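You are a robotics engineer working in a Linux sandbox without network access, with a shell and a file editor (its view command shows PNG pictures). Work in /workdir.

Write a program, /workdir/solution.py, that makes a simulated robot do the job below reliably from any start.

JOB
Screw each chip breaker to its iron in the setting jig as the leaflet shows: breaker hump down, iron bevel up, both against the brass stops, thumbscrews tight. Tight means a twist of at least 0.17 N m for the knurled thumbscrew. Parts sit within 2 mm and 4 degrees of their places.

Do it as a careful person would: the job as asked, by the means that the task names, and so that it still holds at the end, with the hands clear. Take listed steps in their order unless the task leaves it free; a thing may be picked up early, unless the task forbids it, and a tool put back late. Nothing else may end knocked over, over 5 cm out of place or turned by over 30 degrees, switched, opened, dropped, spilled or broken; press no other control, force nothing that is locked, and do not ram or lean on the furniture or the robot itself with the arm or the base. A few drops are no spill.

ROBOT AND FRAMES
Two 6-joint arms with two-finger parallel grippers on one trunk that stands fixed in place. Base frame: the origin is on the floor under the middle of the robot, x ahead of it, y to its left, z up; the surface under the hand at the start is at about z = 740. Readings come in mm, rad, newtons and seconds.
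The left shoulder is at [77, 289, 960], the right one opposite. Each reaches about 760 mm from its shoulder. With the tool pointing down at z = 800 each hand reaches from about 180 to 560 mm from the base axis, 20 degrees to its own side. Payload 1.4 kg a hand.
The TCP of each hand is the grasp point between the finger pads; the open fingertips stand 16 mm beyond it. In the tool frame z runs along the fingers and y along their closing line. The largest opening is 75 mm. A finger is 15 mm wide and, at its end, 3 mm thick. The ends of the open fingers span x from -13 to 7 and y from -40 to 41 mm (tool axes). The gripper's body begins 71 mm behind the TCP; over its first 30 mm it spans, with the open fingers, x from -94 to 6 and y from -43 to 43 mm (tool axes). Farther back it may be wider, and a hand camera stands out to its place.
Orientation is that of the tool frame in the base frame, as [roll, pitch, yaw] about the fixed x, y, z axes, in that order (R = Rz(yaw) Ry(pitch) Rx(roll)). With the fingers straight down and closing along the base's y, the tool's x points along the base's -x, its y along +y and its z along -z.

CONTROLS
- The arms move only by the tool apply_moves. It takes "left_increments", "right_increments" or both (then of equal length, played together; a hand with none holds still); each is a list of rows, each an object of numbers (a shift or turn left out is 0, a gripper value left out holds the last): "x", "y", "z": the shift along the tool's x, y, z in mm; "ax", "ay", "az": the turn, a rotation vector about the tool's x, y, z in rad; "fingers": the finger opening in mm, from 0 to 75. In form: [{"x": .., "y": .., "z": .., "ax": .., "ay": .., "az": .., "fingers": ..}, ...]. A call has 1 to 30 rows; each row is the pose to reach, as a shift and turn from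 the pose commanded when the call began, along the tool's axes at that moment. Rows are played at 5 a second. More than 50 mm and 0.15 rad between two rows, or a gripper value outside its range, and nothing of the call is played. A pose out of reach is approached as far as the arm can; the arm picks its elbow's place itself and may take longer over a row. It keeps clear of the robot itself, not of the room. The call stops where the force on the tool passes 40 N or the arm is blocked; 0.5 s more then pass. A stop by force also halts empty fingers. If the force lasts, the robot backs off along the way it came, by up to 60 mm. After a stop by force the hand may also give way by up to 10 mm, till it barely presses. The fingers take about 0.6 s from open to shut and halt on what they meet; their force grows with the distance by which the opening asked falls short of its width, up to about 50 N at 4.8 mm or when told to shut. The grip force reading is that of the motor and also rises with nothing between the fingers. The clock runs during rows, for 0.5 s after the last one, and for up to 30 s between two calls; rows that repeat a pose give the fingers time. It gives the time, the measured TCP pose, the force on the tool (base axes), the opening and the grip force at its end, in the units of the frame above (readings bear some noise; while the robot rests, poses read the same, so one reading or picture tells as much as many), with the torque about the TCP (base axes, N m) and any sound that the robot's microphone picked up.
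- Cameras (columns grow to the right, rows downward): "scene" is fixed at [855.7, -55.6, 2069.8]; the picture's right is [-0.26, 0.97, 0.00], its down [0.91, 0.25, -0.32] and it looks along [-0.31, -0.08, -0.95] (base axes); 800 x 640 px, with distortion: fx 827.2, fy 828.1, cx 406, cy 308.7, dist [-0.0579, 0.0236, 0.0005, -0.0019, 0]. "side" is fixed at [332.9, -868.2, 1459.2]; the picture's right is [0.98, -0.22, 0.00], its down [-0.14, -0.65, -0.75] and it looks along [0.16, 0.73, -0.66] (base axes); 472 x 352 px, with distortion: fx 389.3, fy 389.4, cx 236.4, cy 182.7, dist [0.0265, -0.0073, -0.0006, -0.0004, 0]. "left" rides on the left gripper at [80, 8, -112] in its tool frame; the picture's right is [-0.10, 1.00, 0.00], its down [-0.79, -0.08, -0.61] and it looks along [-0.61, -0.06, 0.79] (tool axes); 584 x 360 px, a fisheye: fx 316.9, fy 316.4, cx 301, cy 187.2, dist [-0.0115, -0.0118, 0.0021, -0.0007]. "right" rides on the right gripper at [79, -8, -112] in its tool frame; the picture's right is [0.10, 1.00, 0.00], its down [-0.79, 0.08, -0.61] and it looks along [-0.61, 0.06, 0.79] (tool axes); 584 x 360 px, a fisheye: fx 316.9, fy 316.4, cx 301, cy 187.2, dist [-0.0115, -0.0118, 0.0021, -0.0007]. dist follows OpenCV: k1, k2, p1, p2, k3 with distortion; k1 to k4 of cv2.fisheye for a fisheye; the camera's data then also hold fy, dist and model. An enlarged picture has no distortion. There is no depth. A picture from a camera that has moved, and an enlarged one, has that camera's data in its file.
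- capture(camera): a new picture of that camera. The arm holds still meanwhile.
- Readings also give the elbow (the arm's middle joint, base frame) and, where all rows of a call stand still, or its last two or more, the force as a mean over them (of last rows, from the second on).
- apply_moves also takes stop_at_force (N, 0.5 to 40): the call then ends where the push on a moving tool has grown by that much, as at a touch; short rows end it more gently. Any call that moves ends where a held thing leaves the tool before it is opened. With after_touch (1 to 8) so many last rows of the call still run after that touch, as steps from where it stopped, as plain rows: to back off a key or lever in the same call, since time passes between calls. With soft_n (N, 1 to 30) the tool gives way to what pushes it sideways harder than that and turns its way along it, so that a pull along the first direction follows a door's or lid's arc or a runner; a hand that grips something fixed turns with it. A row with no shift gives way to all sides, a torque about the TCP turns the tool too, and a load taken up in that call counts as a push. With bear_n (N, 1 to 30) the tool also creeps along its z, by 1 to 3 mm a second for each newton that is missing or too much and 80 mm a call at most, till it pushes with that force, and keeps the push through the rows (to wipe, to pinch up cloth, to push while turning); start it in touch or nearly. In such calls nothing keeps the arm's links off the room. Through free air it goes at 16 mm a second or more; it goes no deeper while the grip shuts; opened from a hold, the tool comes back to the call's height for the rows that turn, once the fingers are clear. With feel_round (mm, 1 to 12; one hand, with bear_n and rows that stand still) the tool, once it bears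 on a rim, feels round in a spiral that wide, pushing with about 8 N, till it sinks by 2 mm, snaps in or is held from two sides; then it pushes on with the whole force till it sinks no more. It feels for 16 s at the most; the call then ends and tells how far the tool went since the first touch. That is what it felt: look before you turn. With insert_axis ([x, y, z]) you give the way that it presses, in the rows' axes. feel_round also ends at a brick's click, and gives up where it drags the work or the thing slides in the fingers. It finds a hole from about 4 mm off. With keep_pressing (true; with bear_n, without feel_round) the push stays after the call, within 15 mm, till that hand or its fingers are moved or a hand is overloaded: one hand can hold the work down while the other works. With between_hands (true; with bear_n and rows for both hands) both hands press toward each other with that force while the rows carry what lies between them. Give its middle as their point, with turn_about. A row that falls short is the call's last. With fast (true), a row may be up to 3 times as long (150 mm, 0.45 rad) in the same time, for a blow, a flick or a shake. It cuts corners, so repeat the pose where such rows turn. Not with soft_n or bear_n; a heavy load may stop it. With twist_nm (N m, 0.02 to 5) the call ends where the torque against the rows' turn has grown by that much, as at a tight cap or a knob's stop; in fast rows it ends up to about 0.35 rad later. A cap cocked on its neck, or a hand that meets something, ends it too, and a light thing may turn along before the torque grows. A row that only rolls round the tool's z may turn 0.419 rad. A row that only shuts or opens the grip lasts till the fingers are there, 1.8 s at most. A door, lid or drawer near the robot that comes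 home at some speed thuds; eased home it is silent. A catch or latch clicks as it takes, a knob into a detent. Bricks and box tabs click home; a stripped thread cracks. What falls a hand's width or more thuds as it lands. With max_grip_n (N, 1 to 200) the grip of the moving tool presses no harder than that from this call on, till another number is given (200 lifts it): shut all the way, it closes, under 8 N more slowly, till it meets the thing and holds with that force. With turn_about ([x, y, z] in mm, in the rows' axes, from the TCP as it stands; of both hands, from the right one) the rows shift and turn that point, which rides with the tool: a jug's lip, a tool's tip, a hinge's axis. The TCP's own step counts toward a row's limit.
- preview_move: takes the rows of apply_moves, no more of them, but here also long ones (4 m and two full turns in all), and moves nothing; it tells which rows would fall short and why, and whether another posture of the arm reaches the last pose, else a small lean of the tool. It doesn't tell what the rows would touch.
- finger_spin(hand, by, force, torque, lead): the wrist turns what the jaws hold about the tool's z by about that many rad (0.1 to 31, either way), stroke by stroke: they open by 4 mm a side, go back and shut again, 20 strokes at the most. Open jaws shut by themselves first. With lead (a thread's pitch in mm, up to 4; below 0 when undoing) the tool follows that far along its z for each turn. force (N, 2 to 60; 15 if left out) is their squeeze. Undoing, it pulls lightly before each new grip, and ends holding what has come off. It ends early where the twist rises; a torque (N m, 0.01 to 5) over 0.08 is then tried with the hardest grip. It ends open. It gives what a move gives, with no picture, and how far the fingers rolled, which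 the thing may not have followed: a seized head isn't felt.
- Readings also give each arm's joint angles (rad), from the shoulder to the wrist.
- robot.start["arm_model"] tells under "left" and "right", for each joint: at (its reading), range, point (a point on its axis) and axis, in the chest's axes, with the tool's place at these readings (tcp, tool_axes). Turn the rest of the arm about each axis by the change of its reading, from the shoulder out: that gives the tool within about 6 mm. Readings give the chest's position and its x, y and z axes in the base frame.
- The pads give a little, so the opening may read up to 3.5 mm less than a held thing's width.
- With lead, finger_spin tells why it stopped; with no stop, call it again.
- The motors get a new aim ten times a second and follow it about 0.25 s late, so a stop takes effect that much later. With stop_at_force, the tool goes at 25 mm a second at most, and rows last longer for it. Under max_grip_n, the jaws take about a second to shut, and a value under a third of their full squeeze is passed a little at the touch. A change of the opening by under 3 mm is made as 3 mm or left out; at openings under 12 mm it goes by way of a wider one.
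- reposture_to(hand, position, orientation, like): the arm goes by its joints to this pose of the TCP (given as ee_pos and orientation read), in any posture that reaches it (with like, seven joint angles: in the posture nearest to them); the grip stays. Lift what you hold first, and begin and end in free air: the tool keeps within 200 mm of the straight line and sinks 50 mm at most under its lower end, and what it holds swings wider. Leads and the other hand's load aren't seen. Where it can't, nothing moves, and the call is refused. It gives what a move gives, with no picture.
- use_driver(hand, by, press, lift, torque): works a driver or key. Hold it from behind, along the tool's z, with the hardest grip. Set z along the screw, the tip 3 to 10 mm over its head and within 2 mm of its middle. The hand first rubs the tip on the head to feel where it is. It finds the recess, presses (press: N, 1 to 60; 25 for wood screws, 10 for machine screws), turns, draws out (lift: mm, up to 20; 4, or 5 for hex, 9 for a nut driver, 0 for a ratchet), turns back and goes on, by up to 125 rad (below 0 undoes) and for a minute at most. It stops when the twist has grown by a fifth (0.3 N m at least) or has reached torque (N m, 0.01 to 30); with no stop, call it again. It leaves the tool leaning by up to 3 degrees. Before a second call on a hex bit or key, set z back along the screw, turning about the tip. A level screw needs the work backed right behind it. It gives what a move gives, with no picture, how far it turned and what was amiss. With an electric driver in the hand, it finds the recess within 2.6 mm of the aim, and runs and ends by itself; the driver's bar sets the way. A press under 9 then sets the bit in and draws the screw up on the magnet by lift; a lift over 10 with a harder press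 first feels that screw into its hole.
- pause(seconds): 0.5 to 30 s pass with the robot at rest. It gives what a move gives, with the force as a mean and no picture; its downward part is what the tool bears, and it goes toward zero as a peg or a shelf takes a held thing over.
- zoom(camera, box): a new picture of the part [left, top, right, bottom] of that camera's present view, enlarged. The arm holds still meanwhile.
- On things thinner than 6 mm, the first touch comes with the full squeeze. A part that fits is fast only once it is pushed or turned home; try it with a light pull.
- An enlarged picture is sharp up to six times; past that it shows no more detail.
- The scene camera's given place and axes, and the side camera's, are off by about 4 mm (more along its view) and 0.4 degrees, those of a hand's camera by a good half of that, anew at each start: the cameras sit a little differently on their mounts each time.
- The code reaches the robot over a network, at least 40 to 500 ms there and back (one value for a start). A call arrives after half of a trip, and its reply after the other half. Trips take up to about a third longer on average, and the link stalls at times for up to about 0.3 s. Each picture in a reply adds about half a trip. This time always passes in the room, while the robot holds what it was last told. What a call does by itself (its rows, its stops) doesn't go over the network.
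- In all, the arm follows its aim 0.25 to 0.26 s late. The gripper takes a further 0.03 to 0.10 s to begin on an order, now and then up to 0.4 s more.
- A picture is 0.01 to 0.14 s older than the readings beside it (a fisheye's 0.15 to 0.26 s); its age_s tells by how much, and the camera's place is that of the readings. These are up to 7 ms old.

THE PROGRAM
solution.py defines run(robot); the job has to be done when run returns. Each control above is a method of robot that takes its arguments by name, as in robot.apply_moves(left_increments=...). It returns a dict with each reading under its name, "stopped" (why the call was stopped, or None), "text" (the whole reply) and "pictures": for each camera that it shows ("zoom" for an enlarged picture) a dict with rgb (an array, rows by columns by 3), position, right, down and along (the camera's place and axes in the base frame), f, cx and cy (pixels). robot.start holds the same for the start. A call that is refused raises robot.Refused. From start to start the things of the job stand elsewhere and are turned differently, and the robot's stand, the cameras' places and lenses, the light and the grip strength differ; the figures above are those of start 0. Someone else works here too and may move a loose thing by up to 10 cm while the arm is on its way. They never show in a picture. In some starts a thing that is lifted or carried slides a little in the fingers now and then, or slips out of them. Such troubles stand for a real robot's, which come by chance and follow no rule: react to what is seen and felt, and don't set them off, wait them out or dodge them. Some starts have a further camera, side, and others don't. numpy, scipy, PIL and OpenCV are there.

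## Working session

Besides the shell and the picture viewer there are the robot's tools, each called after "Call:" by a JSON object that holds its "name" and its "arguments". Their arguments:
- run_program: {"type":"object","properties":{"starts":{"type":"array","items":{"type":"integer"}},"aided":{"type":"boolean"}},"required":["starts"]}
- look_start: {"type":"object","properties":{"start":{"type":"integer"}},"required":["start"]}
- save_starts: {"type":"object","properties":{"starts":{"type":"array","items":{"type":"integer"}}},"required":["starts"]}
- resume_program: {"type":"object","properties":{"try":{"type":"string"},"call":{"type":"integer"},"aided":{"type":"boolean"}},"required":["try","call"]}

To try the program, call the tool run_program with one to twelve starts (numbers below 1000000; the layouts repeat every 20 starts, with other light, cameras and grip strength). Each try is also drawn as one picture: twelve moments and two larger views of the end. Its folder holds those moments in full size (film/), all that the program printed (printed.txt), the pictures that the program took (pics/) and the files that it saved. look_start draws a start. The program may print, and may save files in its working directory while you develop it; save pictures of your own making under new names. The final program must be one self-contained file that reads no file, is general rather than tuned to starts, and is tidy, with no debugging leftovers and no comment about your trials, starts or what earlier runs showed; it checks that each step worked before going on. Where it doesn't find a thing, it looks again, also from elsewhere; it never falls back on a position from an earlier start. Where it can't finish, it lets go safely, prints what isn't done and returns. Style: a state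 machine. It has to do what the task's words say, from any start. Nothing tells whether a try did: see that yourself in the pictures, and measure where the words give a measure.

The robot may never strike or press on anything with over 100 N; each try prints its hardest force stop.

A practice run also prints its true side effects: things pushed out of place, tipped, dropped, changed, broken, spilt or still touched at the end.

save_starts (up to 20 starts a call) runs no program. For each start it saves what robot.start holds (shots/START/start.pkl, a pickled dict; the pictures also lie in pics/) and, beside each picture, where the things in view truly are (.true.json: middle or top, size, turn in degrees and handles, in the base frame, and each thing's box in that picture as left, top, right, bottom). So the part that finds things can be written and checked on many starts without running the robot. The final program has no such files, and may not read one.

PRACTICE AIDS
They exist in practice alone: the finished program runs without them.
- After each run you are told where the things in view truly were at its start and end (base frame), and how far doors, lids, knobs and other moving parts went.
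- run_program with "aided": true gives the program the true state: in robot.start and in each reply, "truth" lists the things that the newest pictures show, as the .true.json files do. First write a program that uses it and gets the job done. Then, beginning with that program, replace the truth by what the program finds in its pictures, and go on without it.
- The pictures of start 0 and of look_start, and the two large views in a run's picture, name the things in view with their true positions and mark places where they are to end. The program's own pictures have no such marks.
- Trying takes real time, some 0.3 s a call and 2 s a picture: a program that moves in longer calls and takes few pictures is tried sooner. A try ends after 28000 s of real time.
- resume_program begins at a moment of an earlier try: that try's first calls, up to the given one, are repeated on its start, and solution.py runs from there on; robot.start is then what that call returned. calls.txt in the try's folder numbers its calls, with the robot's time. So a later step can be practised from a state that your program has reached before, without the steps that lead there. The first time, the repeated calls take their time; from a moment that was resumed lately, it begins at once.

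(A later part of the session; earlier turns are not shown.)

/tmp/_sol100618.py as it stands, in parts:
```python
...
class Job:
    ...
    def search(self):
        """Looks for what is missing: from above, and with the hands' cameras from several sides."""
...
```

```bash
cd /workdir; cat src/d_arm.py src/e_bench.py
```

```text
# ----------------------------------------------------------------------------------- arms

UPPER_ARM, FOREARM, SHOULDER_OUT, WRIST_LINK = 264.0, 252.3, 20.0, 73.8
WRIST_IN_TOOL = np.array([-44.0, 0.0, -166.5])
ERROR_SPREAD = np.r_[[0.05] * 6, [0.02] * 4, [15] * 3, [0.005] * 3, [3] * 3, [0.006] * 3]
LOCAL_SPREAD = np.r_[[1.0] * 3, [0.3 * DEG] * 3]
TRAIL_RANGE = np.array([(-4, -4, -2, -0.04, -0.04, -0.04), (4, 4, 14, 0.04, 0.04, 0.04)])
GENTLE_BEND = 0.022
Posture = namedtuple("Posture", "joints margin points axes")


def posture(place, foot):
    """The joints that bring the tool to a place (base frame), and the room left to their ends."""
    tool_x, tool_y, tool_z = np.moveaxis(place[..., :3, :3], -1, 0)
    wrist = place[..., :3, :3] @ WRIST_IN_TOOL + place[..., :3, 3] - foot
    out = unit(wrist * (1, 1, 0))
    side = np.cross(Z, out)
    pitch = np.arctan2(dot(tool_z, out), -tool_z[..., 2])
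    swing = np.arcsin(np.clip(dot(tool_z, side), -1, 1))
    cos, sin = np.cos(pitch)[..., None], np.sin(pitch)[..., None]
    swing_axis = out * cos + Z * sin
    roll = np.arctan2(dot(swing_axis, tool_y), -dot(swing_axis, tool_x))
    knuckle = wrist - WRIST_LINK * (out * sin - Z * cos)
    ahead, up = dot(knuckle, out) - SHOULDER_OUT, knuckle[..., 2]
    span = np.hypot(ahead, up)
    elbow = np.arccos(np.clip((span ** 2 - UPPER_ARM ** 2 - FOREARM ** 2)
                              / (2 * UPPER_ARM * FOREARM), -1, 1))
    shoulder = np.arctan2(ahead, up) - np.arctan2(FOREARM * np.sin(elbow),
                                                  UPPER_ARM + FOREARM * np.cos(elbow))
    bend = np.pi - pitch - shoulder - elbow
    angles = [1.536 - abs(bend - 0.24), 2.059 - abs(roll), 2.7 - elbow, 1.5 - abs(swing)]
    margin = np.minimum(UPPER_ARM + FOREARM - span, 150 * np.min(angles, 0))
    root = SHOULDER_OUT * out
    middle = root + UPPER_ARM * (out * np.sin(shoulder)[..., None] + Z * np.cos(shoulder)[..., None])
    heading = np.arctan2(out[..., 1], out[..., 0])
    return Posture(np.stack([heading, shoulder, elbow, bend, swing, roll], -1), margin,
                   foot + np.stack([0 * root, root, middle, knuckle, wrist, wrist], -2),
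                   np.stack([Z + 0 * out, side, side, side, swing_axis, tool_z], -2))


def joint_slopes(place, stance):
    """How the tool shifts and turns with each joint."""
    lever = place[..., None, :3, 3] - stance.points
    return np.swapaxes(np.concatenate([np.cross(stance.axes, lever), stance.axes], -1), -1, -2)


def error_slopes(place, foot):
    """How the tool strays from its reading with joint offsets, sag, and the arm's two ends."""
    stance = posture(place, foot)
    joints = joint_slopes(place, stance)
    weight_at = place[..., :3, :3] @ (-44, 0, -100) + place[..., :3, 3]
    load = dot(np.cross(weight_at[..., None, :] - stance.points, -Z), stance.axes) / 300
    ends = np.zeros(place.shape[:-2] + (6, 12))
    ends[..., :3, 0:3] = ends[..., 3:, 3:6] = np.eye(3)
    ends[..., :3, 3:6] = np.cross((place[..., :3, 3] - foot)[..., None, :], np.eye(3))
    ends[..., :3, 6:9] = ends[..., 3:, 9:12] = place[..., :3, :3]
    return np.concatenate([joints, (joints * load[..., None, :])[..., 1:5], ends], -1)


def split_yaw(rotation, near):
    """A tool's yaw, within half a turn of near, and the rest of its turn from pointing down."""
    yaw = np.arctan2(-rotation[1, 0] - rotation[0, 1], rotation[1, 1] - rotation[0, 0])
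    yaw = near + (yaw - near + np.pi) % (2 * np.pi) - np.pi
    return yaw, turn_vector(hand_axes(yaw).T @ rotation)


class Arm:
    """One arm with its camera. Places are the true ones, in the station's frame."""

    def __init__(self, robot, name):
        start = robot.start
        self.robot, self.name = robot, name
        self.side = 1 if name == "left" else -1
        self.foot = np.add(start["chest position"],
                           np.multiply(start["arm_model"][name]["point"][0], (1, 1, 0)))
        self.station = np.eye(4)
        self.take(start)
        self.command = self.read
        self.mount, self.mount_known = inverse(self.read) @ camera_place(start["pictures"][name]), False
        self.find_mount(start["pictures"][name])
        self.wood = None
        self.error = np.zeros(len(ERROR_SPREAD) + 6)
        self.doubt = np.diag(np.r_[ERROR_SPREAD, LOCAL_SPREAD] ** 2)
        self.learnt_at = posture(self.read, self.foot).joints

    def take(self, reply):
        """Notes the readings of a reply."""
        def reading(key):
            return np.array(reply[f"{self.name}_{key}"], float)

        self.read = pose(Rotation.from_euler("xyz", reading("orientation")).as_matrix(),
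                         reading("ee_pos"))
        self.opening = float(reading("grip_width"))
        self.force, self.torque = reading("force"), reading("wrist_torque")

    def find_mount(self, picture):
        """Finds how the camera truly sits on the hand, by the outlines of the fingers."""
        view = View(picture, self.name, self.mount)
        sight = Sight(view, view.brightness, finger_edges(self.opening),
                      lambda change: inverse(moved(self.mount, change)))
        fit = search_edges(lambda _: [sight], spread_of(3.5, 3.5, 0.3, 0.3), 5)
        if fit.share > 0.7:
            self.mount, self.mount_known = moved(self.mount, fit.change), True

    def kinship(self, read):
        """How much of the last picture's local error still holds at a reading."""
        gap = posture(read, self.foot).joints - self.learnt_at
        return np.exp(-np.linalg.norm(gap, axis=-1) / 0.8)

    def stray(self, read):
        return (error_slopes(read, self.foot) @ self.error[:-6]
                + self.kinship(read)[..., None] * self.error[-6:])

    @property
    def place(self):
        return inverse(self.station) @ moved(self.read, self.stray(self.read))

    def as_read(self, place, rounds=3):
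        """What the arm reads when its tool is at a place."""
        read = true = self.station @ place
        for _ in range(rounds):
            read = moved(true, -self.stray(read))
        return read

    def leeway(self, read):
        """How far a reading is from the end of the arm's reach and from the robot's deck."""
        return np.minimum(posture(read, self.foot).margin, 2 * deck_room(read))

    def margin(self, place):
        return np.minimum(self.leeway(self.as_read(place, 1)), 2 * deck_room(self.station @ place))

    def learn(self, view):
        """Finds the view's true place by the station's edges, and the arm's error by that."""
        keep = np.r_[np.ones(len(ERROR_SPREAD)), [self.kinship(self.read) * 0.98] * 6]
        error, doubt = self.error * keep, self.doubt * np.outer(keep, keep)
        doubt[-6:, -6:] += np.diag(LOCAL_SPREAD ** 2 * (1 - keep[-6:] ** 2))
        slopes = (np.kron(np.eye(2), self.station[:3, :3].T)
                  @ np.c_[error_slopes(self.read, self.foot), np.eye(6)])
        spread = slopes @ doubt @ slopes.T
        fit = match_station(view, self.place, spread + np.diag(LOCAL_SPREAD ** 2) / 2)
        if fit.share >= 0.55 and fit.matched * fit.share ** 2 >= 15:
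            gain = doubt @ slopes.T @ np.linalg.inv(spread)
            left = np.linalg.inv(np.linalg.inv(spread) + fit.information)
            self.error = error + gain @ fit.change
            self.doubt = doubt - gain @ (spread - left) @ gain.T
            self.learnt_at = posture(self.read, self.foot).joints
            seen = self.station @ view.place @ inverse(self.mount)
            self.error[-6:] += change_between(self.station @ self.place, seen)
            if self.wood is None:
                self.wood = view.wood = view.wood_colour()
            return True
        view.place = self.place @ self.mount
        return False

    def view(self, things):
        """A picture of the hand's camera, taken once the arm has come to rest."""
        self.take(self.robot.pause(seconds=0.5))
        picture = self.robot.capture(camera=self.name)["pictures"][self.name]
        if not self.mount_known:
            self.find_mount(picture)
        own = [(hand_body(self.opening), inverse(self.mount)), (DECK, inverse(self.read @ self.mount))]
        return View(picture, self.name, self.place @ self.mount, own, things, self.wood)

    def route(self, start, goal, pace):
        """Readings along the way between two, a row apart, with a soft start and end."""
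        ends = (start, goal)
        (yaw, tilt), (end_yaw, end_tilt) = (
            split_yaw(end[:3, :3], posture(end, self.foot).joints[0]) for end in ends)
        step = goal[:3, 3] - start[:3, 3]
        angle = np.hypot(end_yaw - yaw, np.linalg.norm(end_tilt - tilt))
        count = int(np.ceil(1.4 * max(np.linalg.norm(step) / pace, angle / 0.14, 1)))
        time = np.arange(1, count + 1) / count
        part = 0.4 * time + 0.3 * (1 - np.cos(np.pi * time))
        upright = hand_axes(yaw + part * (end_yaw - yaw))
        slant, end_slant = hand_axes(yaw) @ tilt, hand_axes(end_yaw) @ end_tilt
        attitudes = (upright @ turn(tilt + np.outer(part, end_tilt - tilt)),
                     turn(slant + np.outer(part, end_slant - slant)) @ upright)
        line = start[:3, 3] + np.outer(part, step)
        inward = unit((self.foot - line) * (1, 1, 0)) * np.sin(np.pi * part)[:, None]
        needed = min(8, *(self.leeway(end) - 1 for end in ends))
        routes = [pose(axes, line + bulge * inward) for bulge in (0, 10, 20, 40, -20, -40, 70)
                  for axes in attitudes if abs(bulge) <= 3 * count]
        route = max(routes, key=lambda route: min(self.leeway(route).min(), needed))
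        return self.eased(np.r_[[start], route], max(GENTLE_BEND, pace / 250))

    def rows_needed(self, path, bend):
        """For each step of a path: the rows that keep shoulder, elbow and wrist to a bend a row."""
        joints = posture(path, self.foot).joints[:, 1:4]
        return np.maximum(abs(np.diff(joints, axis=0)).max(1) / bend, 1)

    def eased(self, path, bend):
        """A path, less its start, slowed where the joints would be too quick to keep to it."""
        rows = np.r_[0, np.cumsum(self.rows_needed(path, bend))]
        times = np.interp(np.linspace(0, rows[-1], round(rows[-1]) + 1)[1:], rows, range(len(path)))
        steps = np.minimum(np.int32(times), len(path) - 2)
        return np.array([moved(path[step], (time - step) * change_between(*path[step:step + 2]))
                         for step, time in zip(steps, times)])

    def play(self, commands, fingers=None, **options):
        """Sends the tool through some commanded poses; tells why it was stopped, if so."""
        steps = []
        for last, command in zip([self.command] + commands, commands):
            change = change_between(last, command)
            count = int(max(np.divide(apart(last, command), (48, 0.148)))) + 1
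            steps += [moved(last, change * (index + 1) / count) for index in range(count)]
        for first in range(0, len(steps), 30):
            some = np.array(steps[first:first + 30])
            rows = [dict(zip(("x", "y", "z", "ax", "ay", "az"), row))
                    for row in change_between(np.eye(4), inverse(self.command) @ some).tolist()]
            if fingers is not None:
                rows[0]["fingers"] = float(fingers)
            reply = self.robot.apply_moves(**{f"{self.name}_increments": rows}, **options)
            self.take(reply)
            strayed = np.dot(apart(self.read, some[-1]), (1, 100)) > 8 and "out of reach" in reply["text"]
            self.command = self.read if reply["stopped"] or strayed else some[-1]
            if reply["stopped"] or strayed:
                return reply["stopped"] or "out of reach"
        return None

    def follow(self, readings, fingers=None):
        """Leads the tool through some readings, allowing for how far it trails its command."""
        trail = change_between(self.read, self.command).clip(*TRAIL_RANGE)
        commands = list(moved(readings, trail))
        return self.play(commands + commands[-1:], fingers)

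    def trace(self, places):
        """Leads the tool gently along some places, bearing on what it holds as it does at the first."""
        path = self.as_read(places)
        lead = change_between(path[0], self.command)
        return self.play(list(moved(self.eased(path, GENTLE_BEND), lead)))

    def go_read(self, goals, fingers=None, pace=35.0):
        if self.leeway(np.array(goals)).min() < 0:
            raise Trouble(f"the {self.name} arm can't reach that far")
        routes = [self.route(start, goal, pace) for start, goal in zip([self.read] + goals, goals)]
        stopped = self.follow(np.concatenate(routes), fingers)
        if stopped:
            raise Trouble(f"the {self.name} arm didn't get there: {stopped}")

    def go(self, *places, fingers=None, pace=35.0):
        self.go_read([self.as_read(place) for place in places], fingers, pace)

    def settle(self, place, within=0.7, tries=3):
        """Takes out what the soft joints leave between the tool and a place."""
        for _ in range(tries):
            miss = change_between(self.read, self.as_read(place))
            if np.linalg.norm(miss * (1, 1, 1, 80, 80, 80)) < within:
                break
            self.play([moved(self.command, 0.6 * miss)] * 2)

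    def grip(self, opening, force=200):
        self.play([self.command] * 4, opening, max_grip_n=force)

    def raised(self, place, height):
        """A place lifted to a height, and drawn in as far as the arm's reach then asks."""
        inward = unit((carry(inverse(self.station), self.foot) - place[:3, 3]) * (1, 1, 0))
        places = pose(position=np.outer((0, 5, 10, 20, 30, 45, 60, -15, -30), inward)
                      + max(height - place[2, 3], 0) * Z) @ place
        return places[np.minimum(self.margin(places), 6).argmax()]

    @property
    def parking(self):
        """The reading at which the arm is out of the way and out of the scene camera's view."""
        return pose(hand_axes(45 * DEG * self.side), (240, 470 * self.side, 1000))

# ---------------------------------------------------------------- the bench and the plans

HOVER, WRIST_LAG, STROKE_STEP = 30.0, 20.0, 6 * DEG
Move = namedtuple("Move", "cost thing arm hand goal how opening")
Stroke = namedtuple("Stroke", "cost arm lean depth yaws")


def clearance(places, points, ground):
    """From 0 to 3: how far the hand's points stay off the station and the things on it."""
    spots = carry(places, points)
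    heights = spots[..., 2] - np.clip(0.12 * (8 - points[:, 2]), 0, 8)
    grade = sum((heights >= ground.at(spots, reach) - 0.1).all(-1) for reach in (1, 3, 5))
    return grade * (LEAFLET.room(carry(places, OPEN_HAND)).min(-1) > 8)


def effort(arm, hands, points, ground):
    """What it costs to have the hand at each of some places: little with room and reach to spare."""
    cost = np.full(hands.shape[:-2], np.inf)
    fit = (hands[..., 2, 2] < -0.66) & (abs(hands[..., 2, 1]) < 0.55)
    fit[fit] = posture(arm.station @ hands[fit], arm.foot).margin > -25
    if fit.any():
        cost[fit] = np.array([np.inf, 2.0, 0.5, 0])[clearance(hands[fit], points, ground)]
        fit = np.isfinite(cost)
    if fit.any():
        margin = np.minimum(arm.margin(hands[fit]), arm.margin(shift(z=HOVER) @ hands[fit]) + 4)
        cost[fit] += (np.where(margin < 8, np.inf, np.interp(margin, (8, 16, 35), (2, 0.6, 0)))
                      + 15 * hands[fit][:, 2, 1] ** 2 + 12 * (1 + hands[fit][:, 2, 2]) ** 2)
    return cost


def turning(screw, yaws, lean, depth):
    """The hand on an upright screw whose head is at a point."""
    return pose(position=screw) @ gripping(yaws, lean, depth)


class Bench:
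    """What is known of the table, and the ways to look at it and to move over it."""

    def __init__(self, robot):
        self.robot, self.station, self.scene = robot, None, None
        self.arms = [Arm(robot, name) for name in ("left", "right")]
        self.breakers, self.irons = ([Plate(bay, is_iron) for bay in BAYS] for is_iron in (False, True))
        self.screws = [Screw() for _ in BAYS]
        self.things = self.irons[::-1] + self.breakers[::-1] + self.screws
        self.held = self.in_hand = None
        self.chance = np.random.default_rng(1)

    def ground(self, but=None):
        """The relief of the station and of the things known to lie on it."""
        skins = [carry(thing.place, thing.skin) for thing in self.things
                 if thing.place is not None and thing not in (but, self.held)]
        return STATION_RELIEF.with_points(np.concatenate(skins)) if skins else STATION_RELIEF

    def hole(self, bay):
        """The place of a screw that stands on the first turn of the thread in a bay's breaker."""
        breaker = self.breakers[BAYS.index(bay)]
        middle = carry(breaker.seat, (breaker.front - Plate.HOLE_BACK) * X)
        return shift(*middle[:2], Screw.TIGHT_HEIGHT + Screw.TURNS * Screw.PITCH)

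    # moving

    def way(self, arm, goal, fingers):
        """The two ends of the lowest clear crossing to over a place, if there is one."""
        points = hand_points(arm.opening, max(arm.opening, fingers or 0))
        if self.held:
            points = np.r_[points, carry(self.in_hand, self.held.skin[::40])]
        ground, start = self.ground(), arm.place
        for height in min(start[2, 3], goal[2, 3]) + np.array([0, 10, 20, 35, 55, 80, 110, 150, 200]):
            first, last = arm.raised(start, height), arm.raised(goal, height)
            route = arm.route(arm.as_read(first), arm.as_read(last), 25.0)
            spots = carry(inverse(arm.station) @ moved(route, arm.stray(route)), points)
            spare = 6 + np.minimum(0.08 * np.linalg.norm(route[:, :3, 3] - arm.read[:3, 3], axis=1), 14)
            if ((spots[..., 2] - ground.at(spots, 10)).min(1) > spare).all() and (
                    LEAFLET.room(spots).min() > 3
                    and arm.leeway(route).min() > min(0, arm.leeway(arm.read))):
                return first, last
        return None

    def travel(self, arm, goal, fingers=None):
        """Up, across and down to a place, with the other arm out of the way."""
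        for other in self.arms:
            if other is not arm:
                self.park(other)
        way = self.way(arm, goal, fingers)
        if not way and not self.held:
            self.park(arm)
            way = self.way(arm, goal, fingers)
        if not way:
            raise Trouble(f"no clear way for the {arm.name} arm")
        first, last = way
        if apart(arm.place, first)[0] > 4:
            arm.go(first, pace=25)
        arm.go(last, fingers=fingers)
        if apart(last, goal)[0] > 1:
            arm.go(goal, pace=20)

    def park(self, arm):
        if apart(arm.read, arm.parking)[0] > 40:
            if self.station is not None and arm.place[2, 3] < 150:
                arm.go(arm.raised(arm.place, 170), pace=25)
            arm.go_read([arm.parking], fingers=60)

    # looking

    def look(self, arm):
        """A picture of a hand's camera, which also tells where that hand truly is."""
        if self.held:
            self.held.place = arm.place @ self.in_hand
        view = arm.view(self.things)
        view.matched = arm.learn(view)
        if self.held:
            self.held.place = arm.place @ self.in_hand
        return view

    def viewpoint(self, arm, spot, gap):
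        """A place of the hand from which its camera sees a spot and the jig, a new one each time."""
        yaw, lean, gaps = grid_of(np.arange(-180, 180, 15) * DEG, np.array([-10, 5, 20, 32, 42]) * DEG,
                                  (gap, gap - 30, gap + 40))
        hands, points = pose(hand_axes(yaw, lean), spot) @ shift(z=-gaps), hand_points(60, 60)
        marks = carry(inverse(hands @ arm.mount), STATION_EDGES[0][::25])
        share = (abs(marks[..., :2]) < marks[..., 2:] * (1.1, 0.55)).all(-1).mean(1)
        target, ground, lowest = carry(self.station, spot - 30 * X), self.ground(), carry(hands, points)
        blocked = DECK.hit(target, (self.station @ hands @ arm.mount)[:, :3, 3] - target)[0] < 1
        blocked |= (lowest[..., 2] - ground.at(lowest, 10)).min(1) < 25
        cost = (effort(arm, hands, points, ground) - 2 * np.sqrt(share) + abs(gaps - gap) / 60
                + 1.2 * self.chance.random(len(hands)) + np.where(blocked, np.inf, 0))
        return cost.min() + (apart(arm.read, arm.parking)[0] < 40), arm, hands[cost.argmin()]

    def tour(self, spots, arms=None, gap=110.0):
        """Views of the hands' cameras at those of some spots that one can be pointed at."""
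        for spot in spots:
            cost, arm, hand = min((self.viewpoint(arm, spot, gap) for arm in arms or self.arms),
                                  key=lambda option: option[0])
            if np.isfinite(cost):
                self.travel(arm, hand)
                yield self.look(arm)

    def overview(self):
        """A picture of the scene camera with both arms parked. The first finds the station."""
        for arm in self.arms:
            self.park(arm)
        picture = self.robot.capture(camera="scene")["pictures"]["scene"]
        camera, pivot = camera_place(picture), pose(position=STATION_MIDDLE)
        if self.scene is None:
            views = [View(picture, "scene", inverse(guess) @ camera) for guess in station_guesses(picture)]
            fits = [match_station(view, pivot, spread_of(4, 8, 0.6, 1.2)) for view in views]
            fit, view = max(zip(fits, views), key=lambda each: each[0].matched)
            if fit.share < 0.3:
                raise Trouble("the setting jig isn't to be seen")
            station = camera @ inverse(view.place)
            self.station = pose(turn_about(Z, turn_vector(station[:3, :3])[2]),
                                (*station[:2, 3], TABLE_HEIGHT))
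            for arm in self.arms:
                arm.station = self.station
            self.scene = (view.place @ inverse(camera), view.wood_colour())
        return View(picture, "scene", self.scene[0] @ camera, (), self.things, self.scene[1])

    def enlarged(self, view, spot, radius):
        """A closer look at a part of a view that is still the camera's present one."""
        picture = self.robot.zoom(camera=view.camera, box=view.box_round(spot, radius))["pictures"]["zoom"]
        swing = pose(camera_place(view.lens)[:3, :3].T @ camera_place(picture)[:3, :3])
        own = [(body, inverse(swing) @ place) for body, place in view.own]
        return View(picture, view.camera, view.place @ swing, own, self.things, view.wood)

    def sighting(self, thing, view, near=None):
        """The best match of a lying thing in a view: near a place, or else anywhere."""
        ground, best = self.ground(but=thing), Sighting(None, 0.0)
        if isinstance(thing, Plate):
            return thing.sighting(view, ground, near)
        holes = [self.hole(iron.bay) for iron in self.irons if iron.seated]
        for place in [pose(position=spot) for spot in thing.spots(view, ground)] if near is None else [near]:
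            if best.rating < FOUND and view.frames(place[:3, 3]):
                best = thing.sighting(self.enlarged(view, place[:3, 3], 30), ground, place, holes)
        return best

    def notice(self, view, things):
        """Looks in a view for those of some things whose place isn't known."""
        for thing in things:
            for near in (None,) if thing.last_place is None else (thing.last_place, None):
                if thing.place is None and view.wood is not None:
                    sighting = self.sighting(thing, view, near)
                    if sighting.rating > FOUND:
                        thing.place = sighting.place

    # planning

    def efforts(self, thing, place, ground):
        """The cost of each arm's every way to hold the thing at a place, and the hand's places."""
        hands, points = place @ thing.holds, hand_points(thing.width, thing.opening)
        costs = np.stack([effort(arm, hands, points, ground) for arm in self.arms])
        return costs.min(2), hands[np.arange(len(hands)), costs.argmin(2)]

    def next_move(self, thing, goals, wavering=0.0):
        """The first move of the best plan that brings a thing to one of some goals."""
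        ground = self.ground(but=thing)
        places = [thing.place] + list(goals)
        costs, hands = zip(*(self.efforts(thing, place, ground) for place in places))
        own = thing.hold_costs + wavering * self.chance.random(costs[0].shape)
        costs, shifts = np.array(costs), []
        if (costs[0] + costs[1:] + own).min() > 3:
            shifts = (self.drags if isinstance(thing, Plate) else self.pinches)(thing, ground)
            places += thing.rests(ground) + [move.goal for move in shifts]
            costs = np.r_[costs, np.reshape([self.efforts(thing, place, ground)[0]
                                             for place in places[len(costs):]], (-1, *own.shape))]
        to_go = np.full(len(places), np.inf)
        for _ in range(3):
            to_go[1:1 + len(goals)] = 0
            ends = costs + to_go[:, None, None] + own
            ends[len(places) - len(shifts):] = np.inf
            to_go = 3 + (costs + ends.min(0)).min((1, 2))
        totals = costs[0] + ends[1:]
        goal, arm, way = np.unravel_index(totals.argmin(), totals.shape)
        moves = [Move(totals.min(), thing, self.arms[arm], hands[0][arm, way], places[goal + 1],
                      "grasp", thing.opening)]
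        moves += [move._replace(cost=move.cost + rest - 3)
                  for move, rest in zip(shifts, to_go[len(places) - len(shifts):])]
        return min(moves, key=lambda move: move.cost)

    @staticmethod
    def adjusted(move, planned):
        """The move with its hand carried along to where the thing has now been seen."""
        thing = move.thing
        change = change_between(planned, thing.place)
        if isinstance(thing, Screw):
            change[3:] = np.cross(planned[:3, 2], thing.place[:3, 2])
        return move._replace(hand=moved(planned, change) @ inverse(planned) @ move.hand)

    def drags(self, plate, ground):
        """Moves that draw a plate toward the robot under the fingertips, over what it lies on."""
        aside, yaw, lean = grid_of((-12, 0, 12), np.arange(-45, 46, 15) * DEG,
                                   np.array([10, 20, 28, 35, 42]) * DEG)
        spots = carry(plate.place, np.outer(aside, Y))
        hands = pose(hand_axes(yaw, lean), spots + Z) @ shift(x=-7.0, z=-FINGERTIP)
        points, moves = hand_points(30, 30), []
        for arm in self.arms:
            start = effort(arm, hands, points, ground) + yaw ** 2 + abs(aside) / 40
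            for distance in np.arange(15, 200, 15):
                goal = shift(x=-distance) @ plate.place
                firm = plate.lies_firmly(goal[None].copy(), ground)[0]
                if not firm or ground.at(carry(goal, plate.dots), 8).max() > goal[2, 3] - 1.5:
                    break
                cost = start + effort(arm, shift(x=-distance - WRIST_LAG) @ hands, points, ground) / 2
                if np.isfinite(cost.min()) and distance >= 30:
                    moves.append(Move(1 + cost.min() / 2 + distance / 200, plate, arm,
                                      hands[cost.argmin()], goal, "drag", 30))
        return moves

    def pinches(self, screw, ground):
        """Moves that take a screw out of a tight spot, held any way round, to a free one."""
        yaw, lean, rise, aside, off = grid_of(
            np.arange(-180, 180, 15) * DEG, np.arange(-20, 41, 10) * DEG, (4, 7, 10), (-4, 0, 4), (-3, 0, 3))
        corners = carry(screw.place, screw.corners)
        foot = np.r_[(corners.min(0) + corners.max(0))[:2] / 2, corners[:, 2].min()]
        hands = pose(position=foot + np.outer(rise, Z)) @ gripping(yaw, lean, 0) @ shift(aside, off)
        moves = []
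        for arm, opening in product(self.arms, (30, 37)):
            cost = (effort(arm, hands, hand_points(screw.width, opening), ground)
                    + rise / 4 + abs(aside) / 5 + (abs(off) + 3) / (opening - 27))
            cost += 0.5 * self.chance.random(len(hands))
            moves += [Move(5 + cost.min(), screw, arm, hands[cost.argmin()],
                           pose(position=spot - foot) @ screw.place, "pinch", opening)
                      for spot in screw.free_spots(ground) if np.isfinite(cost.min())]
        return moves

    def best_stroke(self, screw, wavering=0.0):
        """The arm, lean and sweep of the hand with which a screw in the jig is best turned."""
        ground, options = self.ground(but=screw), [Stroke(np.inf, None, 0, 0, [])]
        head = np.r_[screw.place[:2, 3], Screw.TIGHT_HEIGHT]
        points = hand_points(screw.width, screw.opening)
        for arm, lean in product(self.arms, np.array([12, 20, 27, 33, 38, 43]) * DEG):
            depth = (4.1 - 6 * np.sin(lean)) / np.cos(lean)
            heading = posture(self.station @ turning(head, 0, lean, depth), arm.foot).joints[0]
            yaws = heading + np.arange(18, -19, -1) * STROKE_STEP
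            hands = turning(head + Z, yaws, lean, depth)
            costs = effort(arm, hands, points, ground)
            rows = arm.rows_needed(arm.as_read(hands), GENTLE_BEND)
            for first, count in product(range(len(yaws)), range(5, 21, 2)):
                if first + count < len(yaws) and rows[first:first + count].sum() < 30:
                    sweep = slice(first, first + count + 1)
                    cost = ((20 + rows[first:first + count].sum()) / count + costs[sweep].max() / 2
                            + abs(yaws[sweep].mean() - heading) / 3)
                    options.append(Stroke(cost + wavering * self.chance.random(), arm, lean, depth,
                                          yaws[sweep]))
        return min(options, key=lambda option: option.cost)
```

```bash
cd /workdir; cat dev/harness.py; ls runs/037_start120 | head -20; grep -i "stroke\|TURNED" runs/037_start120/log.txt | head -40 | cut -c1-170
```

```text
import os; os.environ['OMP_NUM_THREADS']=os.environ['OPENBLAS_NUM_THREADS']='1'
import lib,pickle,copy,traceback,sys,time,io
from lib import *
cv2.setNumThreads(1)
class Rec2:
    def __init__(s,robot):
        s._r=robot; s.start=robot.start; s.Refused=robot.Refused; s.n=0; s.f=open('rec.pkl','wb'); s.t=open('log.txt','w'); s.truth=robot.start.get('truth') or []; s.t0=time.time(); s.time=0; s.seen={}
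    def put(s,kind,data): pickle.dump((s.n,kind,data),s.f); s.f.flush()
    def say(s,*a): print(f'[{s.n} {s.time:.0f}]',*a,file=s.t,flush=True)
    def __getattr__(s,name):
        def call(**k):
            r=getattr(s._r,name)(**k); s.n+=1; s.time=r.get('time_s',s.time)
            if r.get('truth'): s.truth=r['truth']
            if r.get('stopped'): s.say('STOPPED',r['stopped'][:90])
            for l in r['text'].split('\n'):
                if 'out of reach' in l or l and not l.startswith(('left','right','time_s','chest','taken','stopped','stops so','truth')) and 'f, cx and cy' not in l: s.say('TEXT',l[:160])
            for c,p in (r.get('pictures') or {}).items(): p['n']=s.n; os.makedirs('im',exist_ok=True); cv2.imwrite(f'im/{s.n:03d}.png',p['rgb'][...,::-1],[cv2.IMWRITE_PNG_COMPRESSION,1])
            s.put('call',(name,k,{a:b for a,b in r.items() if a not in('pictures','text')})); return r
        return call
def f3(p):
    return '(%.1f %.1f %.1f'%tuple(p[:3,3])+' y%.1f t%.1f@%.0f)'%(np.arctan2(p[1,0],p[0,0])/DEG,np.arccos(np.clip(p[2,2],-1,1))/DEG,np.arctan2(p[1,2],p[0,2])/DEG)
def fh(p):
    return '(%.0f %.0f %.0f'%tuple(p[:3,3])+' yaw%.0f lean%.0f cant%.0f)'%(np.arctan2(-p[0,1],p[1,1])/DEG,np.arcsin(-p[2,0])/DEG,np.arcsin(p[2,1])/DEG)
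def tname(t): return t.name.replace('chip breaker','B').replace('iron','I').replace('thumb','')
def meta(v): return dict(lens={k:x for k,x in v.lens.items() if k!='rgb'},place=v.place,hand=(getattr(v,'opening',36),v.own[0][1],v.own[1][1]) if v.own else None,wood=v.wood,things=[t.place for t in v.things])
def main(robot,s0=None,resume=None,patch=None):
    R=Rec2(robot); J0=None
    cwd=os.getcwd(); 
    try: s0=int(cwd.split('start')[-1].split('_')[0]) if s0 is None else s0
    except Exception: pass
    if resume:
        R.start=shot(s0%20); job=Job(R); snap=[(n,d) for n,k,d in load('/workdir/runs/'+resume[0]) if k=='snap' and n==resume[1]][-1][1]; R.n=resume[1]
        restore(job,snap); first=snap['state']
    else: job=Job(R); first=None
    B=job.bench; J0=Jof(s0)
    for a in B.arms: R.say('MOUNT',a.name,a.mount_known,a.mount[:3,3].round(1))
    lib.print=lambda *a: R.say('PRINT',*a)
    def tru(t,p):
        c=[x for x in R.truth if x['name'].replace('plane ','').replace('knurled ','')==t.name]
        if not c or p is None: return ''
        x=min(c,key=lambda x:np.linalg.norm(x['centre']-J0-p[:3,3])); q=x['centre']-J0
        return 'true(%.0f %.0f %.0f y%.0f t%s top%.0f)'%(*q,x['yaw']+180,x.get('tilt'),x['foot_top_z'][1]-740)
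    def wrap(cls,name,after):
        f=getattr(cls,name)
        def g(self,*a,**k):
            r=f(self,*a,**k); after(self,r,*a,**k); return r
        setattr(cls,name,g)
    depth=[0]
    def aft_meas(t,r,view,start,spread):
        if sys._getframe(2).f_code.co_name!='sighting':
            c=change_between(start,r.place); R.say('  measure',tname(t),f3(r.place),'r%.2f'%r.rating,'d',c[:3].round(1),(c[3:]/DEG).round(1),tru(t,r.place)); R.put('measure',dict(view=meta(view),thing=B.things.index(t),start=start,spread=spread,result=tuple(r)))
    wrap(Thing,'measure',aft_meas); wrap(Screw,'measure',aft_meas)
    def aft_sight(t,r,view,ground,near=None,*more):
        R.say('  sighting',tname(t),'near' if near is not None else 'any',r.place is not None and f3(r.place),'r%.2f'%r.rating,tru(t,r.place)); R.put('sighting',dict(view=meta(view),thing=B.things.index(t),near=near,result=tuple(r)))
    wrap(Plate,'sighting',aft_sight); wrap(Screw,'sighting',aft_sight)
    def aft_view(a,v,*x): v.opening=a.opening
    wrap(Arm,'view',aft_view)
    wrap(Bench,'enlarged',lambda b,v,v0,*x: setattr(v,'opening',getattr(v0,'opening',36)))
    ms=lib.match_station; last=[None]
    def ms2(*a,**k): last[0]=ms(*a,**k); return last[0]
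    lib.match_station=ms2
    ln=Arm.learn
    def learn(a,v):
        b=a.place; m=meta(v); st={k:copy.deepcopy(x) for k,x in a.__dict__.items() if k!='robot'}; ok=ln(a,v); c=change_between(b,a.place); R.say('  learn',a.name[0],'ok' if ok else 'FAIL',last[0].matched,'%.2f'%last[0].share,c[:3].round(1),(c[3:]/DEG).round(1),fh(a.place)); R.put('learn',dict(view=m,arm=st,ok=ok,place=v.place)); return ok
    Arm.learn=learn
    def aft_grip(a,r,o,*x,**k):
        if o==0: R.say('  grip %.1f'%a.opening)
    wrap(Arm,'grip',aft_grip)
    def aft_follow(a,r,reads,**k):
        if True: R.say('  stroke %.2f'%job.screw.turns,fh(a.place),'T',a.torque.round(2),'F',a.force.round(0),tru(job.screw,job.screw.place))
    wrap(Arm,'trace',aft_follow)
    for name in STATES:
        def mk(name,f):
            def g(self):
                m=self.move; t=time.process_time()
                if name in('choose','reach_screw','carry','set_down','grasp'): R.put('snap',snapshot(job,name))
                if name!='turn_screw': R.say(name.upper(),*((tname(m.thing),m.arm.name[0],'c%.1f'%m.cost,fh(m.hand),'->',f3(m.goal),m.how) if name in('approach','grasp','drag','pinch') else ()))
                try: return f(self)
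                except (Trouble,R.Refused) as e: R.say('TROUBLE',name,str(e)[:200]); raise
            g.__name__=name; setattr(Job,name,g)
        mk(name,getattr(Job,name))
    if first: job.get_bearings=getattr(job,first)
    if patch: patch(job,R)
    try: job.run()
    except Exception as e: R.say("CRASH",traceback.format_exc()); print("CRASH",repr(e)[:200])
    print('troubles',job.troubles,'moves',job.moves,'seated',sum(p.seated for p in B.things[:6]),'tight',sum(s.tight for s in B.screws),'t %.0f'%R.time)
    R.say('END troubles',job.troubles,'moves',job.moves,'tight',sum(s.tight for s in B.screws),'real %.0f cpu %.0f'%(time.time()-R.t0,time.process_time()))
STATES=[n for n in('get_bearings','choose','search','approach','drag','grasp','carry','set_down','reach_screw','turn_screw','leave_screw','check_jig','recover','give_up','pinch','turn_over') if hasattr(Job,n)]
class P(pickle.Pickler):
    def persistent_id(s,o): return s.ids.get(id(o))
class U(pickle.Unpickler):
    def persistent_load(s,k): return s.objs[k]
def objs(job): B=job.bench; return [job,job.robot,B,*B.arms,*B.things,*BAYS,B.breakers,B.irons,B.screws,B.things,B.arms]
def snapshot(job,state):
    O=objs(job); f=io.BytesIO(); p=P(f); p.ids={id(o):i+1 for i,o in enumerate(O)}
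    skip=('lines','parts','holds','skin','dots','rims','body','hulls','corners','hold_costs','seat','get_bearings')
    p.dump([{k:v for k,v in o.__dict__.items() if k not in skip and not callable(v)} if hasattr(o,'__dict__') and o is not job.robot else None for o in O]); return dict(state=state,data=f.getvalue())
def restore(job,snap):
    O=objs(job); u=U(io.BytesIO(snap['data'])); u.objs={i+1:o for i,o in enumerate(O)}
    for o,d in zip(O,u.load()):
        if d: o.__dict__.update(d)
def rebuild(run,m,things):
    L=dict(m['lens']); L['rgb']=cv2.imread(f"/workdir/runs/{run}/im/{L['n']:03d}.png")[...,::-1]
    for t,p in zip(things,m['things']): t.place=p
    return View(L,'x',m['place'],[(hand_body(m['hand'][0]),m['hand'][1])]+[(DECK,x) for x in m['hand'][2:]] if m['hand'] else (),things,m['wood'])
def new_things():
    return [Plate(b,True) for b in BAYS][::-1]+[Plate(b,False) for b in BAYS][::-1]+[Screw() for _ in BAYS]
calls.txt
film
film.png
im
log.txt
pics
printed.txt
rec.pkl
solution.py
[439 738]   stroke 0.00 (-76 1 51 yaw-41 lean12 cant-0) T [-0.14 -0.07  0.07] F [ 1. -0.  7.] true(-75 0 34 y183 t0 top43)
[446 755]   stroke 0.31 (-77 1 50 yaw-41 lean12 cant0) T [-0.28  0.32  0.06] F [8. 3. 5.] true(-75 0 34 y70 t0 top42)
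[452 770]   stroke 0.63 (-78 2 50 yaw-41 lean12 cant0) T [-0.21  0.36  0.07] F [8. 3. 5.] true(-75 0 34 y317 t0 top42)
[461 788]   stroke 0.94 (-77 1 47 yaw-41 lean12 cant-0) T [-0.08  0.01  0.08] F [-6. -1.  1.] true(-75 0 33 y205 t0 top42)
[468 804]   stroke 1.26 (-77 1 49 yaw-41 lean13 cant0) T [-0.18  0.12  0.04] F [-5. -1.  5.] true(-75 0 33 y92 t0 top41)
[474 819]   stroke 1.57 (-77 2 47 yaw-40 lean12 cant-0) T [-0.11  0.24  0.06] F [4. 1. 3.] true(-75 0 33 y339 t0 top41)
[481 835]   stroke 1.89 (-77 0 48 yaw-41 lean12 cant-0) T [-0.19  0.36  0.09] F [7. 4. 6.] true(-75 0 32 y226 t0 top41)
[489 851]   stroke 2.20 (-77 1 48 yaw-41 lean12 cant-0) T [-0.11  0.08  0.07] F [-8. -3.  4.] true(-75 0 32 y113 t0 top40)
[495 866]   stroke 2.52 (-77 1 47 yaw-41 lean12 cant-0) T [-0.13  0.29  0.13] F [7. 2. 4.] true(-76 0 32 y1 t0 top40)
[501 881]   stroke 2.83 (-77 1 47 yaw-40 lean12 cant-0) T [-0.2   0.35  0.2 ] F [4. 2. 6.] true(-76 0 31 y249 t0 top40)
[508 895]   stroke 3.14 (-72 1 48 yaw40 lean13 cant-1) T [-0.14  0.15  0.55] F [2. 0. 7.] true(-75 0 31 y248 t0 top40)
[517 907]   stroke 3.23 (-73 0 47 yaw40 lean13 cant-0) T [0.   0.01 0.51] F [-8. -2.  3.] true(-75 0 31 y248 t0 top40)
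[575 981]   stroke 0.00 (-77 -87 50 yaw-44 lean12 cant0) T [-0.12  0.36  0.05] F [ 5. -0.  9.] true(-75 -88 34 y32 t0 top43)
[581 996]   stroke 0.31 (-77 -86 50 yaw-44 lean12 cant-0) T [ 0.05 -0.08  0.07] F [ 3. -0.  6.] true(-75 -88 34 y279 t0 top42)
[587 1010]   stroke 0.63 (-77 -87 49 yaw-44 lean12 cant-0) T [-0.13  0.03  0.07] F [-6. -2.  4.] true(-75 -88 33 y165 t0 top42)
[594 1026]   stroke 0.94 (-77 -88 47 yaw-44 lean12 cant-0) T [-0.1   0.2   0.11] F [-1.  0.  1.] true(-75 -88 33 y53 t0 top42)
[600 1041]   stroke 1.26 (-77 -87 48 yaw-44 lean12 cant-0) T [-0.15  0.29  0.07] F [8. 2. 3.] true(-75 -88 33 y300 t0 top41)
[605 1055]   stroke 1.57 (-77 -87 47 yaw-44 lean12 cant-0) T [-0.13  0.42  0.13] F [6. 1. 4.] true(-75 -88 33 y187 t0 top41)
[612 1071]   stroke 1.89 (-77 -86 47 yaw-44 lean12 cant-0) T [-0.06  0.28  0.09] F [8. 1. 4.] true(-75 -88 32 y73 t0 top41)
[620 1087]   stroke 2.20 (-77 -86 47 yaw-44 lean12 cant-0) T [-0.1   0.    0.09] F [1. 0. 3.] true(-75 -88 32 y320 t0 top41)
[626 1102]   stroke 2.52 (-78 -87 47 yaw-44 lean12 cant-0) T [-0.16  0.23  0.03] F [-5. -1.  6.] true(-75 -88 32 y208 t0 top40)
[632 1117]   stroke 2.83 (-77 -88 47 yaw-44 lean13 cant-0) T [-0.17  0.35  0.15] F [5. 1. 6.] true(-75 -88 31 y104 t0 top40)
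[638 1130]   stroke 3.14 (-72 -88 47 yaw35 lean13 cant-0) T [-0.08  0.09  0.22] F [5. 2. 6.] true(-75 -88 31 y104 t0 top40)
[646 1141]   stroke 3.24 (-77 -90 46 yaw34 lean12 cant-0) T [0.13 0.36 0.21] F [ 2. -1.  5.] true(-75 -88 31 y70 t0 top40)
[652 1151]   stroke 3.33 (-73 -88 47 yaw36 lean12 cant-0) T [0.   0.11 0.37] F [-2. -0.  4.] true(-75 -88 31 y70 t0 top40)
[658 1161]   stroke 3.42 (-76 -89 47 yaw35 lean12 cant-0) T [-0.11  0.31  0.22] F [3. 1. 4.] true(-75 -88 31 y51 t0 top40)
[664 1170]   stroke 3.52 (-74 -88 47 yaw35 lean13 cant-0) T [0.   0.17 0.44] F [5. 0. 6.] true(-75 -88 31 y51 t0 top40)
[672 1182]   stroke 3.61 (-78 -89 46 yaw35 lean12 cant-0) T [-0.03 -0.02  0.23] F [-8. -1.  3.] true(-75 -88 31 y24 t0 top40)
[678 1192]   stroke 3.71 (-75 -89 48 yaw36 lean12 cant-0) T [0.05 0.41 0.34] F [7. 1. 5.] true(-75 -88 31 y23 t0 top40)
[684 1202]   stroke 3.80 (-73 -88 47 yaw36 lean13 cant-0) T [0.01 0.12 0.41] F [-1.  1.  3.] true(-75 -88 31 y23 t0 top40)
[744 1283]   stroke 0.00 (-79 83 48 yaw-32 lean19 cant0) T [0.01 0.06 0.1 ] F [-6. -4.  2.] true(-75 80 34 y265 t1 top43)
[751 1302]   stroke 0.31 (-79 84 48 yaw-32 lean19 cant0) T [-0.06  0.1   0.03] F [-7. -3.  3.] true(-75 80 34 y152 t1 top43)
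[757 1321]   stroke 0.63 (-78 83 50 yaw-32 lean20 cant0) T [-0.03  0.13 -0.04] F [-8. -5.  3.] true(-75 80 33 y39 t0 top42)
[766 1342]   stroke 0.94 (-79 84 47 yaw-32 lean20 cant0) T [-0.01  0.24  0.1 ] F [-8. -4.  4.] true(-75 80 33 y285 t0 top42)
[773 1360]   stroke 1.26 (-78 83 49 yaw-32 lean20 cant0) T [-0.05  0.04  0.05] F [-7. -4.  3.] true(-75 80 33 y172 t0 top42)
[779 1378]   stroke 1.57 (-79 83 48 yaw-32 lean20 cant0) T [-0.2   0.37  0.06] F [6. 5. 5.] true(-75 80 33 y59 t0 top41)
[786 1398]   stroke 1.89 (-80 83 48 yaw-31 lean19 cant0) T [ 0.04 -0.03  0.13] F [-8. -4.  1.] true(-75 80 32 y308 t1 top41)
[795 1418]   stroke 2.20 (-79 83 47 yaw-31 lean20 cant1) T [-0.18  0.38  0.11] F [7. 4. 6.] true(-75 80 32 y195 t1 top41)
[802 1437]   stroke 2.51 (-79 83 47 yaw-31 lean20 cant0) T [-0.1   0.17  0.11] F [-9. -4.  5.] true(-75 80 32 y82 t1 top40)
[807 1454]   stroke 2.83 (-79 83 47 yaw-31 lean20 cant0) T [-0.08  0.31  0.15] F [1. 0. 4.] true(-75 80 31 y329 t0 top40)
```

```bash
cd /workdir/dev; cat > t33.py <<'E'
import re,glob,sys,numpy as np
for d in sorted(glob.glob('/workdir/runs/'+sys.argv[1]+'*')):
    rows=[];cur=None
    for l in open(d+'/log.txt'):
        m=re.search(r'stroke ([\d.]+) .*lean(-?\d+).* T \[(.*?)\] F \[(.*?)\] true\((\S+) (\S+) (\S+) y(\S+)',l)
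        if not m: continue
        t=float(m[1]); T=np.array(m[3].split(),float); y=float(m[8])
        if t==0: cur=[]; rows.append(cur)
        cur.append((t,T[2],y,int(m[2])))
    for c in rows:
        tz=np.array([x[1] for x in c]); ys=np.array([x[2] for x in c]); dy=(-np.diff(ys)+20)%360-20
        k=[i for i,x in enumerate(c) if x[0]>2.45]
        cum=np.r_[0,np.cumsum(dy)]
        print(d[-3:],'l%d'%c[0][3],'base %.2f sd %.2f max %.2f'%(np.median(tz[:8]),tz[:8].std(),tz[:8].max()),'|',' '.join('%.2f(%d)'%(tz[i],dy[i-1]) for i in k),'| sum %.2f'%((cum[-1]+113)/360))
E
python3 t33.py 037
```

```text
106 l12 base 0.06 sd 0.04 max 0.17 | 0.11(112) 0.43(96) 0.38(1) | sum 3.10
106 l12 base 0.07 sd 0.02 max 0.10 | 0.07(113) 0.39(95) 0.37(0) | sum 3.09
106 l12 base 0.08 sd 0.02 max 0.10 | 0.09(112) 0.39(94) 0.45(1) | sum 3.09
114 l12 base 0.06 sd 0.03 max 0.10 | 0.04(113) 0.54(89) 0.48(1) | sum 3.08
114 l12 base 0.05 sd 0.03 max 0.08 | 0.04(114) 0.18(106) 0.58(1) 0.46(0) | sum 3.13
114 l12 base 0.08 sd 0.02 max 0.11 | 0.06(112) 0.41(95) 0.25(0) 0.37(1) 0.33(0) | sum 3.09
120 l12 base 0.07 sd 0.01 max 0.09 | 0.13(112) 0.20(112) 0.55(1) 0.51(0) | sum 3.13
120 l12 base 0.08 sd 0.02 max 0.13 | 0.03(112) 0.15(104) 0.22(0) 0.21(34) 0.37(0) 0.22(19) 0.44(0) 0.23(27) 0.34(1) 0.41(0) | sum 3.34
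120 l19 base 0.08 sd 0.05 max 0.13 | 0.11(113) 0.15(113) 0.25(1) 0.27(33) 0.30(34) 0.32(34) 0.49(0) 0.28(30) 0.53(0) 0.41(23) | sum 3.57
121 l20 base 0.08 sd 0.03 max 0.11 | 0.11(90) 0.09(89) 0.35(38) 0.23(1) 0.10(23) 0.54(0) 0.57(1) | sum 3.23
121 l34 base 0.08 sd 0.02 max 0.10 | 0.03(67) 0.06(66) 0.28(57) 0.28(9) 0.13(34) 0.45(0) 0.43(0) | sum 3.32
121 l12 base 0.07 sd 0.02 max 0.10 | 0.05(113) 0.10(113) 0.50(1) 0.49(0) | sum 3.14
123 l12 base 0.04 sd 0.02 max 0.08 | 0.09(113) 0.51(96) 0.37(1) | sum 3.10
123 l12 base 0.06 sd 0.01 max 0.07 | 0.07(113) 0.26(91) 0.57(2) 0.59(1) | sum 3.10
123 l12 base 0.03 sd 0.01 max 0.06 | 0.06(113) 0.34(95) 0.39(1) | sum 3.09
127 l20 base 0.06 sd 0.02 max 0.08 | 0.04(113) 0.12(114) 0.24(34) 0.48(0) 0.21(33) 0.31(33) 0.27(33) 0.54(1) 0.47(20) | sum 3.57
127 l20 base 0.08 sd 0.03 max 0.09 | 0.07(91) 0.10(89) 0.45(32) 0.45(3) | sum 3.15
132 l20 base 0.06 sd 0.03 max 0.11 | 0.08(89) 0.10(89) 0.50(30) 0.52(1) | sum 3.15
132 l12 base 0.08 sd 0.04 max 0.13 | 0.06(112) 0.53(96) 0.32(0) 0.22(18) 0.40(0) 0.41(0) | sum 3.14
132 l33 base 0.05 sd 0.04 max 0.12 | 0.10(66) 0.05(65) 0.28(54) 0.13(33) 0.14(33) 0.29(0) 0.31(0) 0.30(0) | sum 3.38
135 l12 base 0.06 sd 0.01 max 0.08 | 0.10(112) 0.40(91) 0.46(1) | sum 3.09
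135 l13 base 0.06 sd 0.02 max 0.08 | 0.05(112) 0.36(94) 0.52(1) | sum 3.09
135 l12 base 0.07 sd 0.01 max 0.08 | 0.01(113) 0.30(94) 0.51(3) 0.17(1) 0.27(1) 0.19(12) 0.26(1) 0.21(1) 0.42(0) 0.46(0) | sum 3.14
136 l12 base 0.08 sd 0.02 max 0.09 | 0.05(113) 0.17(96) 0.28(31) 0.16(26) 0.21(1) 0.27(0) 0.33(25) 0.22(14) 0.43(0) 0.48(0) | sum 3.36
136 l12 base 0.07 sd 0.03 max 0.10 | 0.09(113) 0.19(112) 0.14(13) 0.45(1) 0.16(11) 0.23(13) 0.26(1) 0.14(33) 0.29(0) 0.22(23) 0.23(1) 0.37(0) 0.43(13) | sum 3.44
136 l13 base 0.06 sd 0.03 max 0.13 | 0.06(112) 0.17(113) 0.16(33) 0.22(32) 0.19(19) 0.28(0) 0.30(33) 0.32(1) | sum 3.47
137 l33 base 0.08 sd 0.03 max 0.09 | 0.06(66) 0.04(64) 0.32(64) 0.18(32) 0.51(1) 0.47(0) | sum 3.30
137 l38 base 0.07 sd 0.04 max 0.14 | 0.04(53) 0.10(52) 0.11(53) 0.34(37) 0.37(3) | sum 3.26
138 l12 base 0.06 sd 0.01 max 0.07 | 0.09(113) 0.39(98) 0.17(9) 0.24(28) 0.25(22) 0.13(33) 0.26(2) 0.57(0) 0.49(0) | sum 3.36
138 l12 base 0.04 sd 0.03 max 0.10 | 0.11(114) 0.18(112) 0.13(20) 0.16(34) 0.18(0) 0.23(0) 0.22(0) 0.32(0) 0.23(21) 0.22(21) 0.31(0) 0.30(17) | sum 3.45
138 l27 base 0.04 sd 0.02 max 0.08 | 0.06(89) 0.15(89) 0.36(33) 0.15(34) 0.29(32) 0.21(28) 0.50(0) 0.26(2) 0.22(33) 0.33(29) 0.40(1) | sum 3.58
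139 l20 base 0.06 sd 0.02 max 0.09 | 0.13(88) 0.10(89) 0.23(58) 0.41(1) 0.19(15) 0.65(0) 0.23(20) 0.09(6) 0.56(0) 0.36(27) | sum 3.39
```

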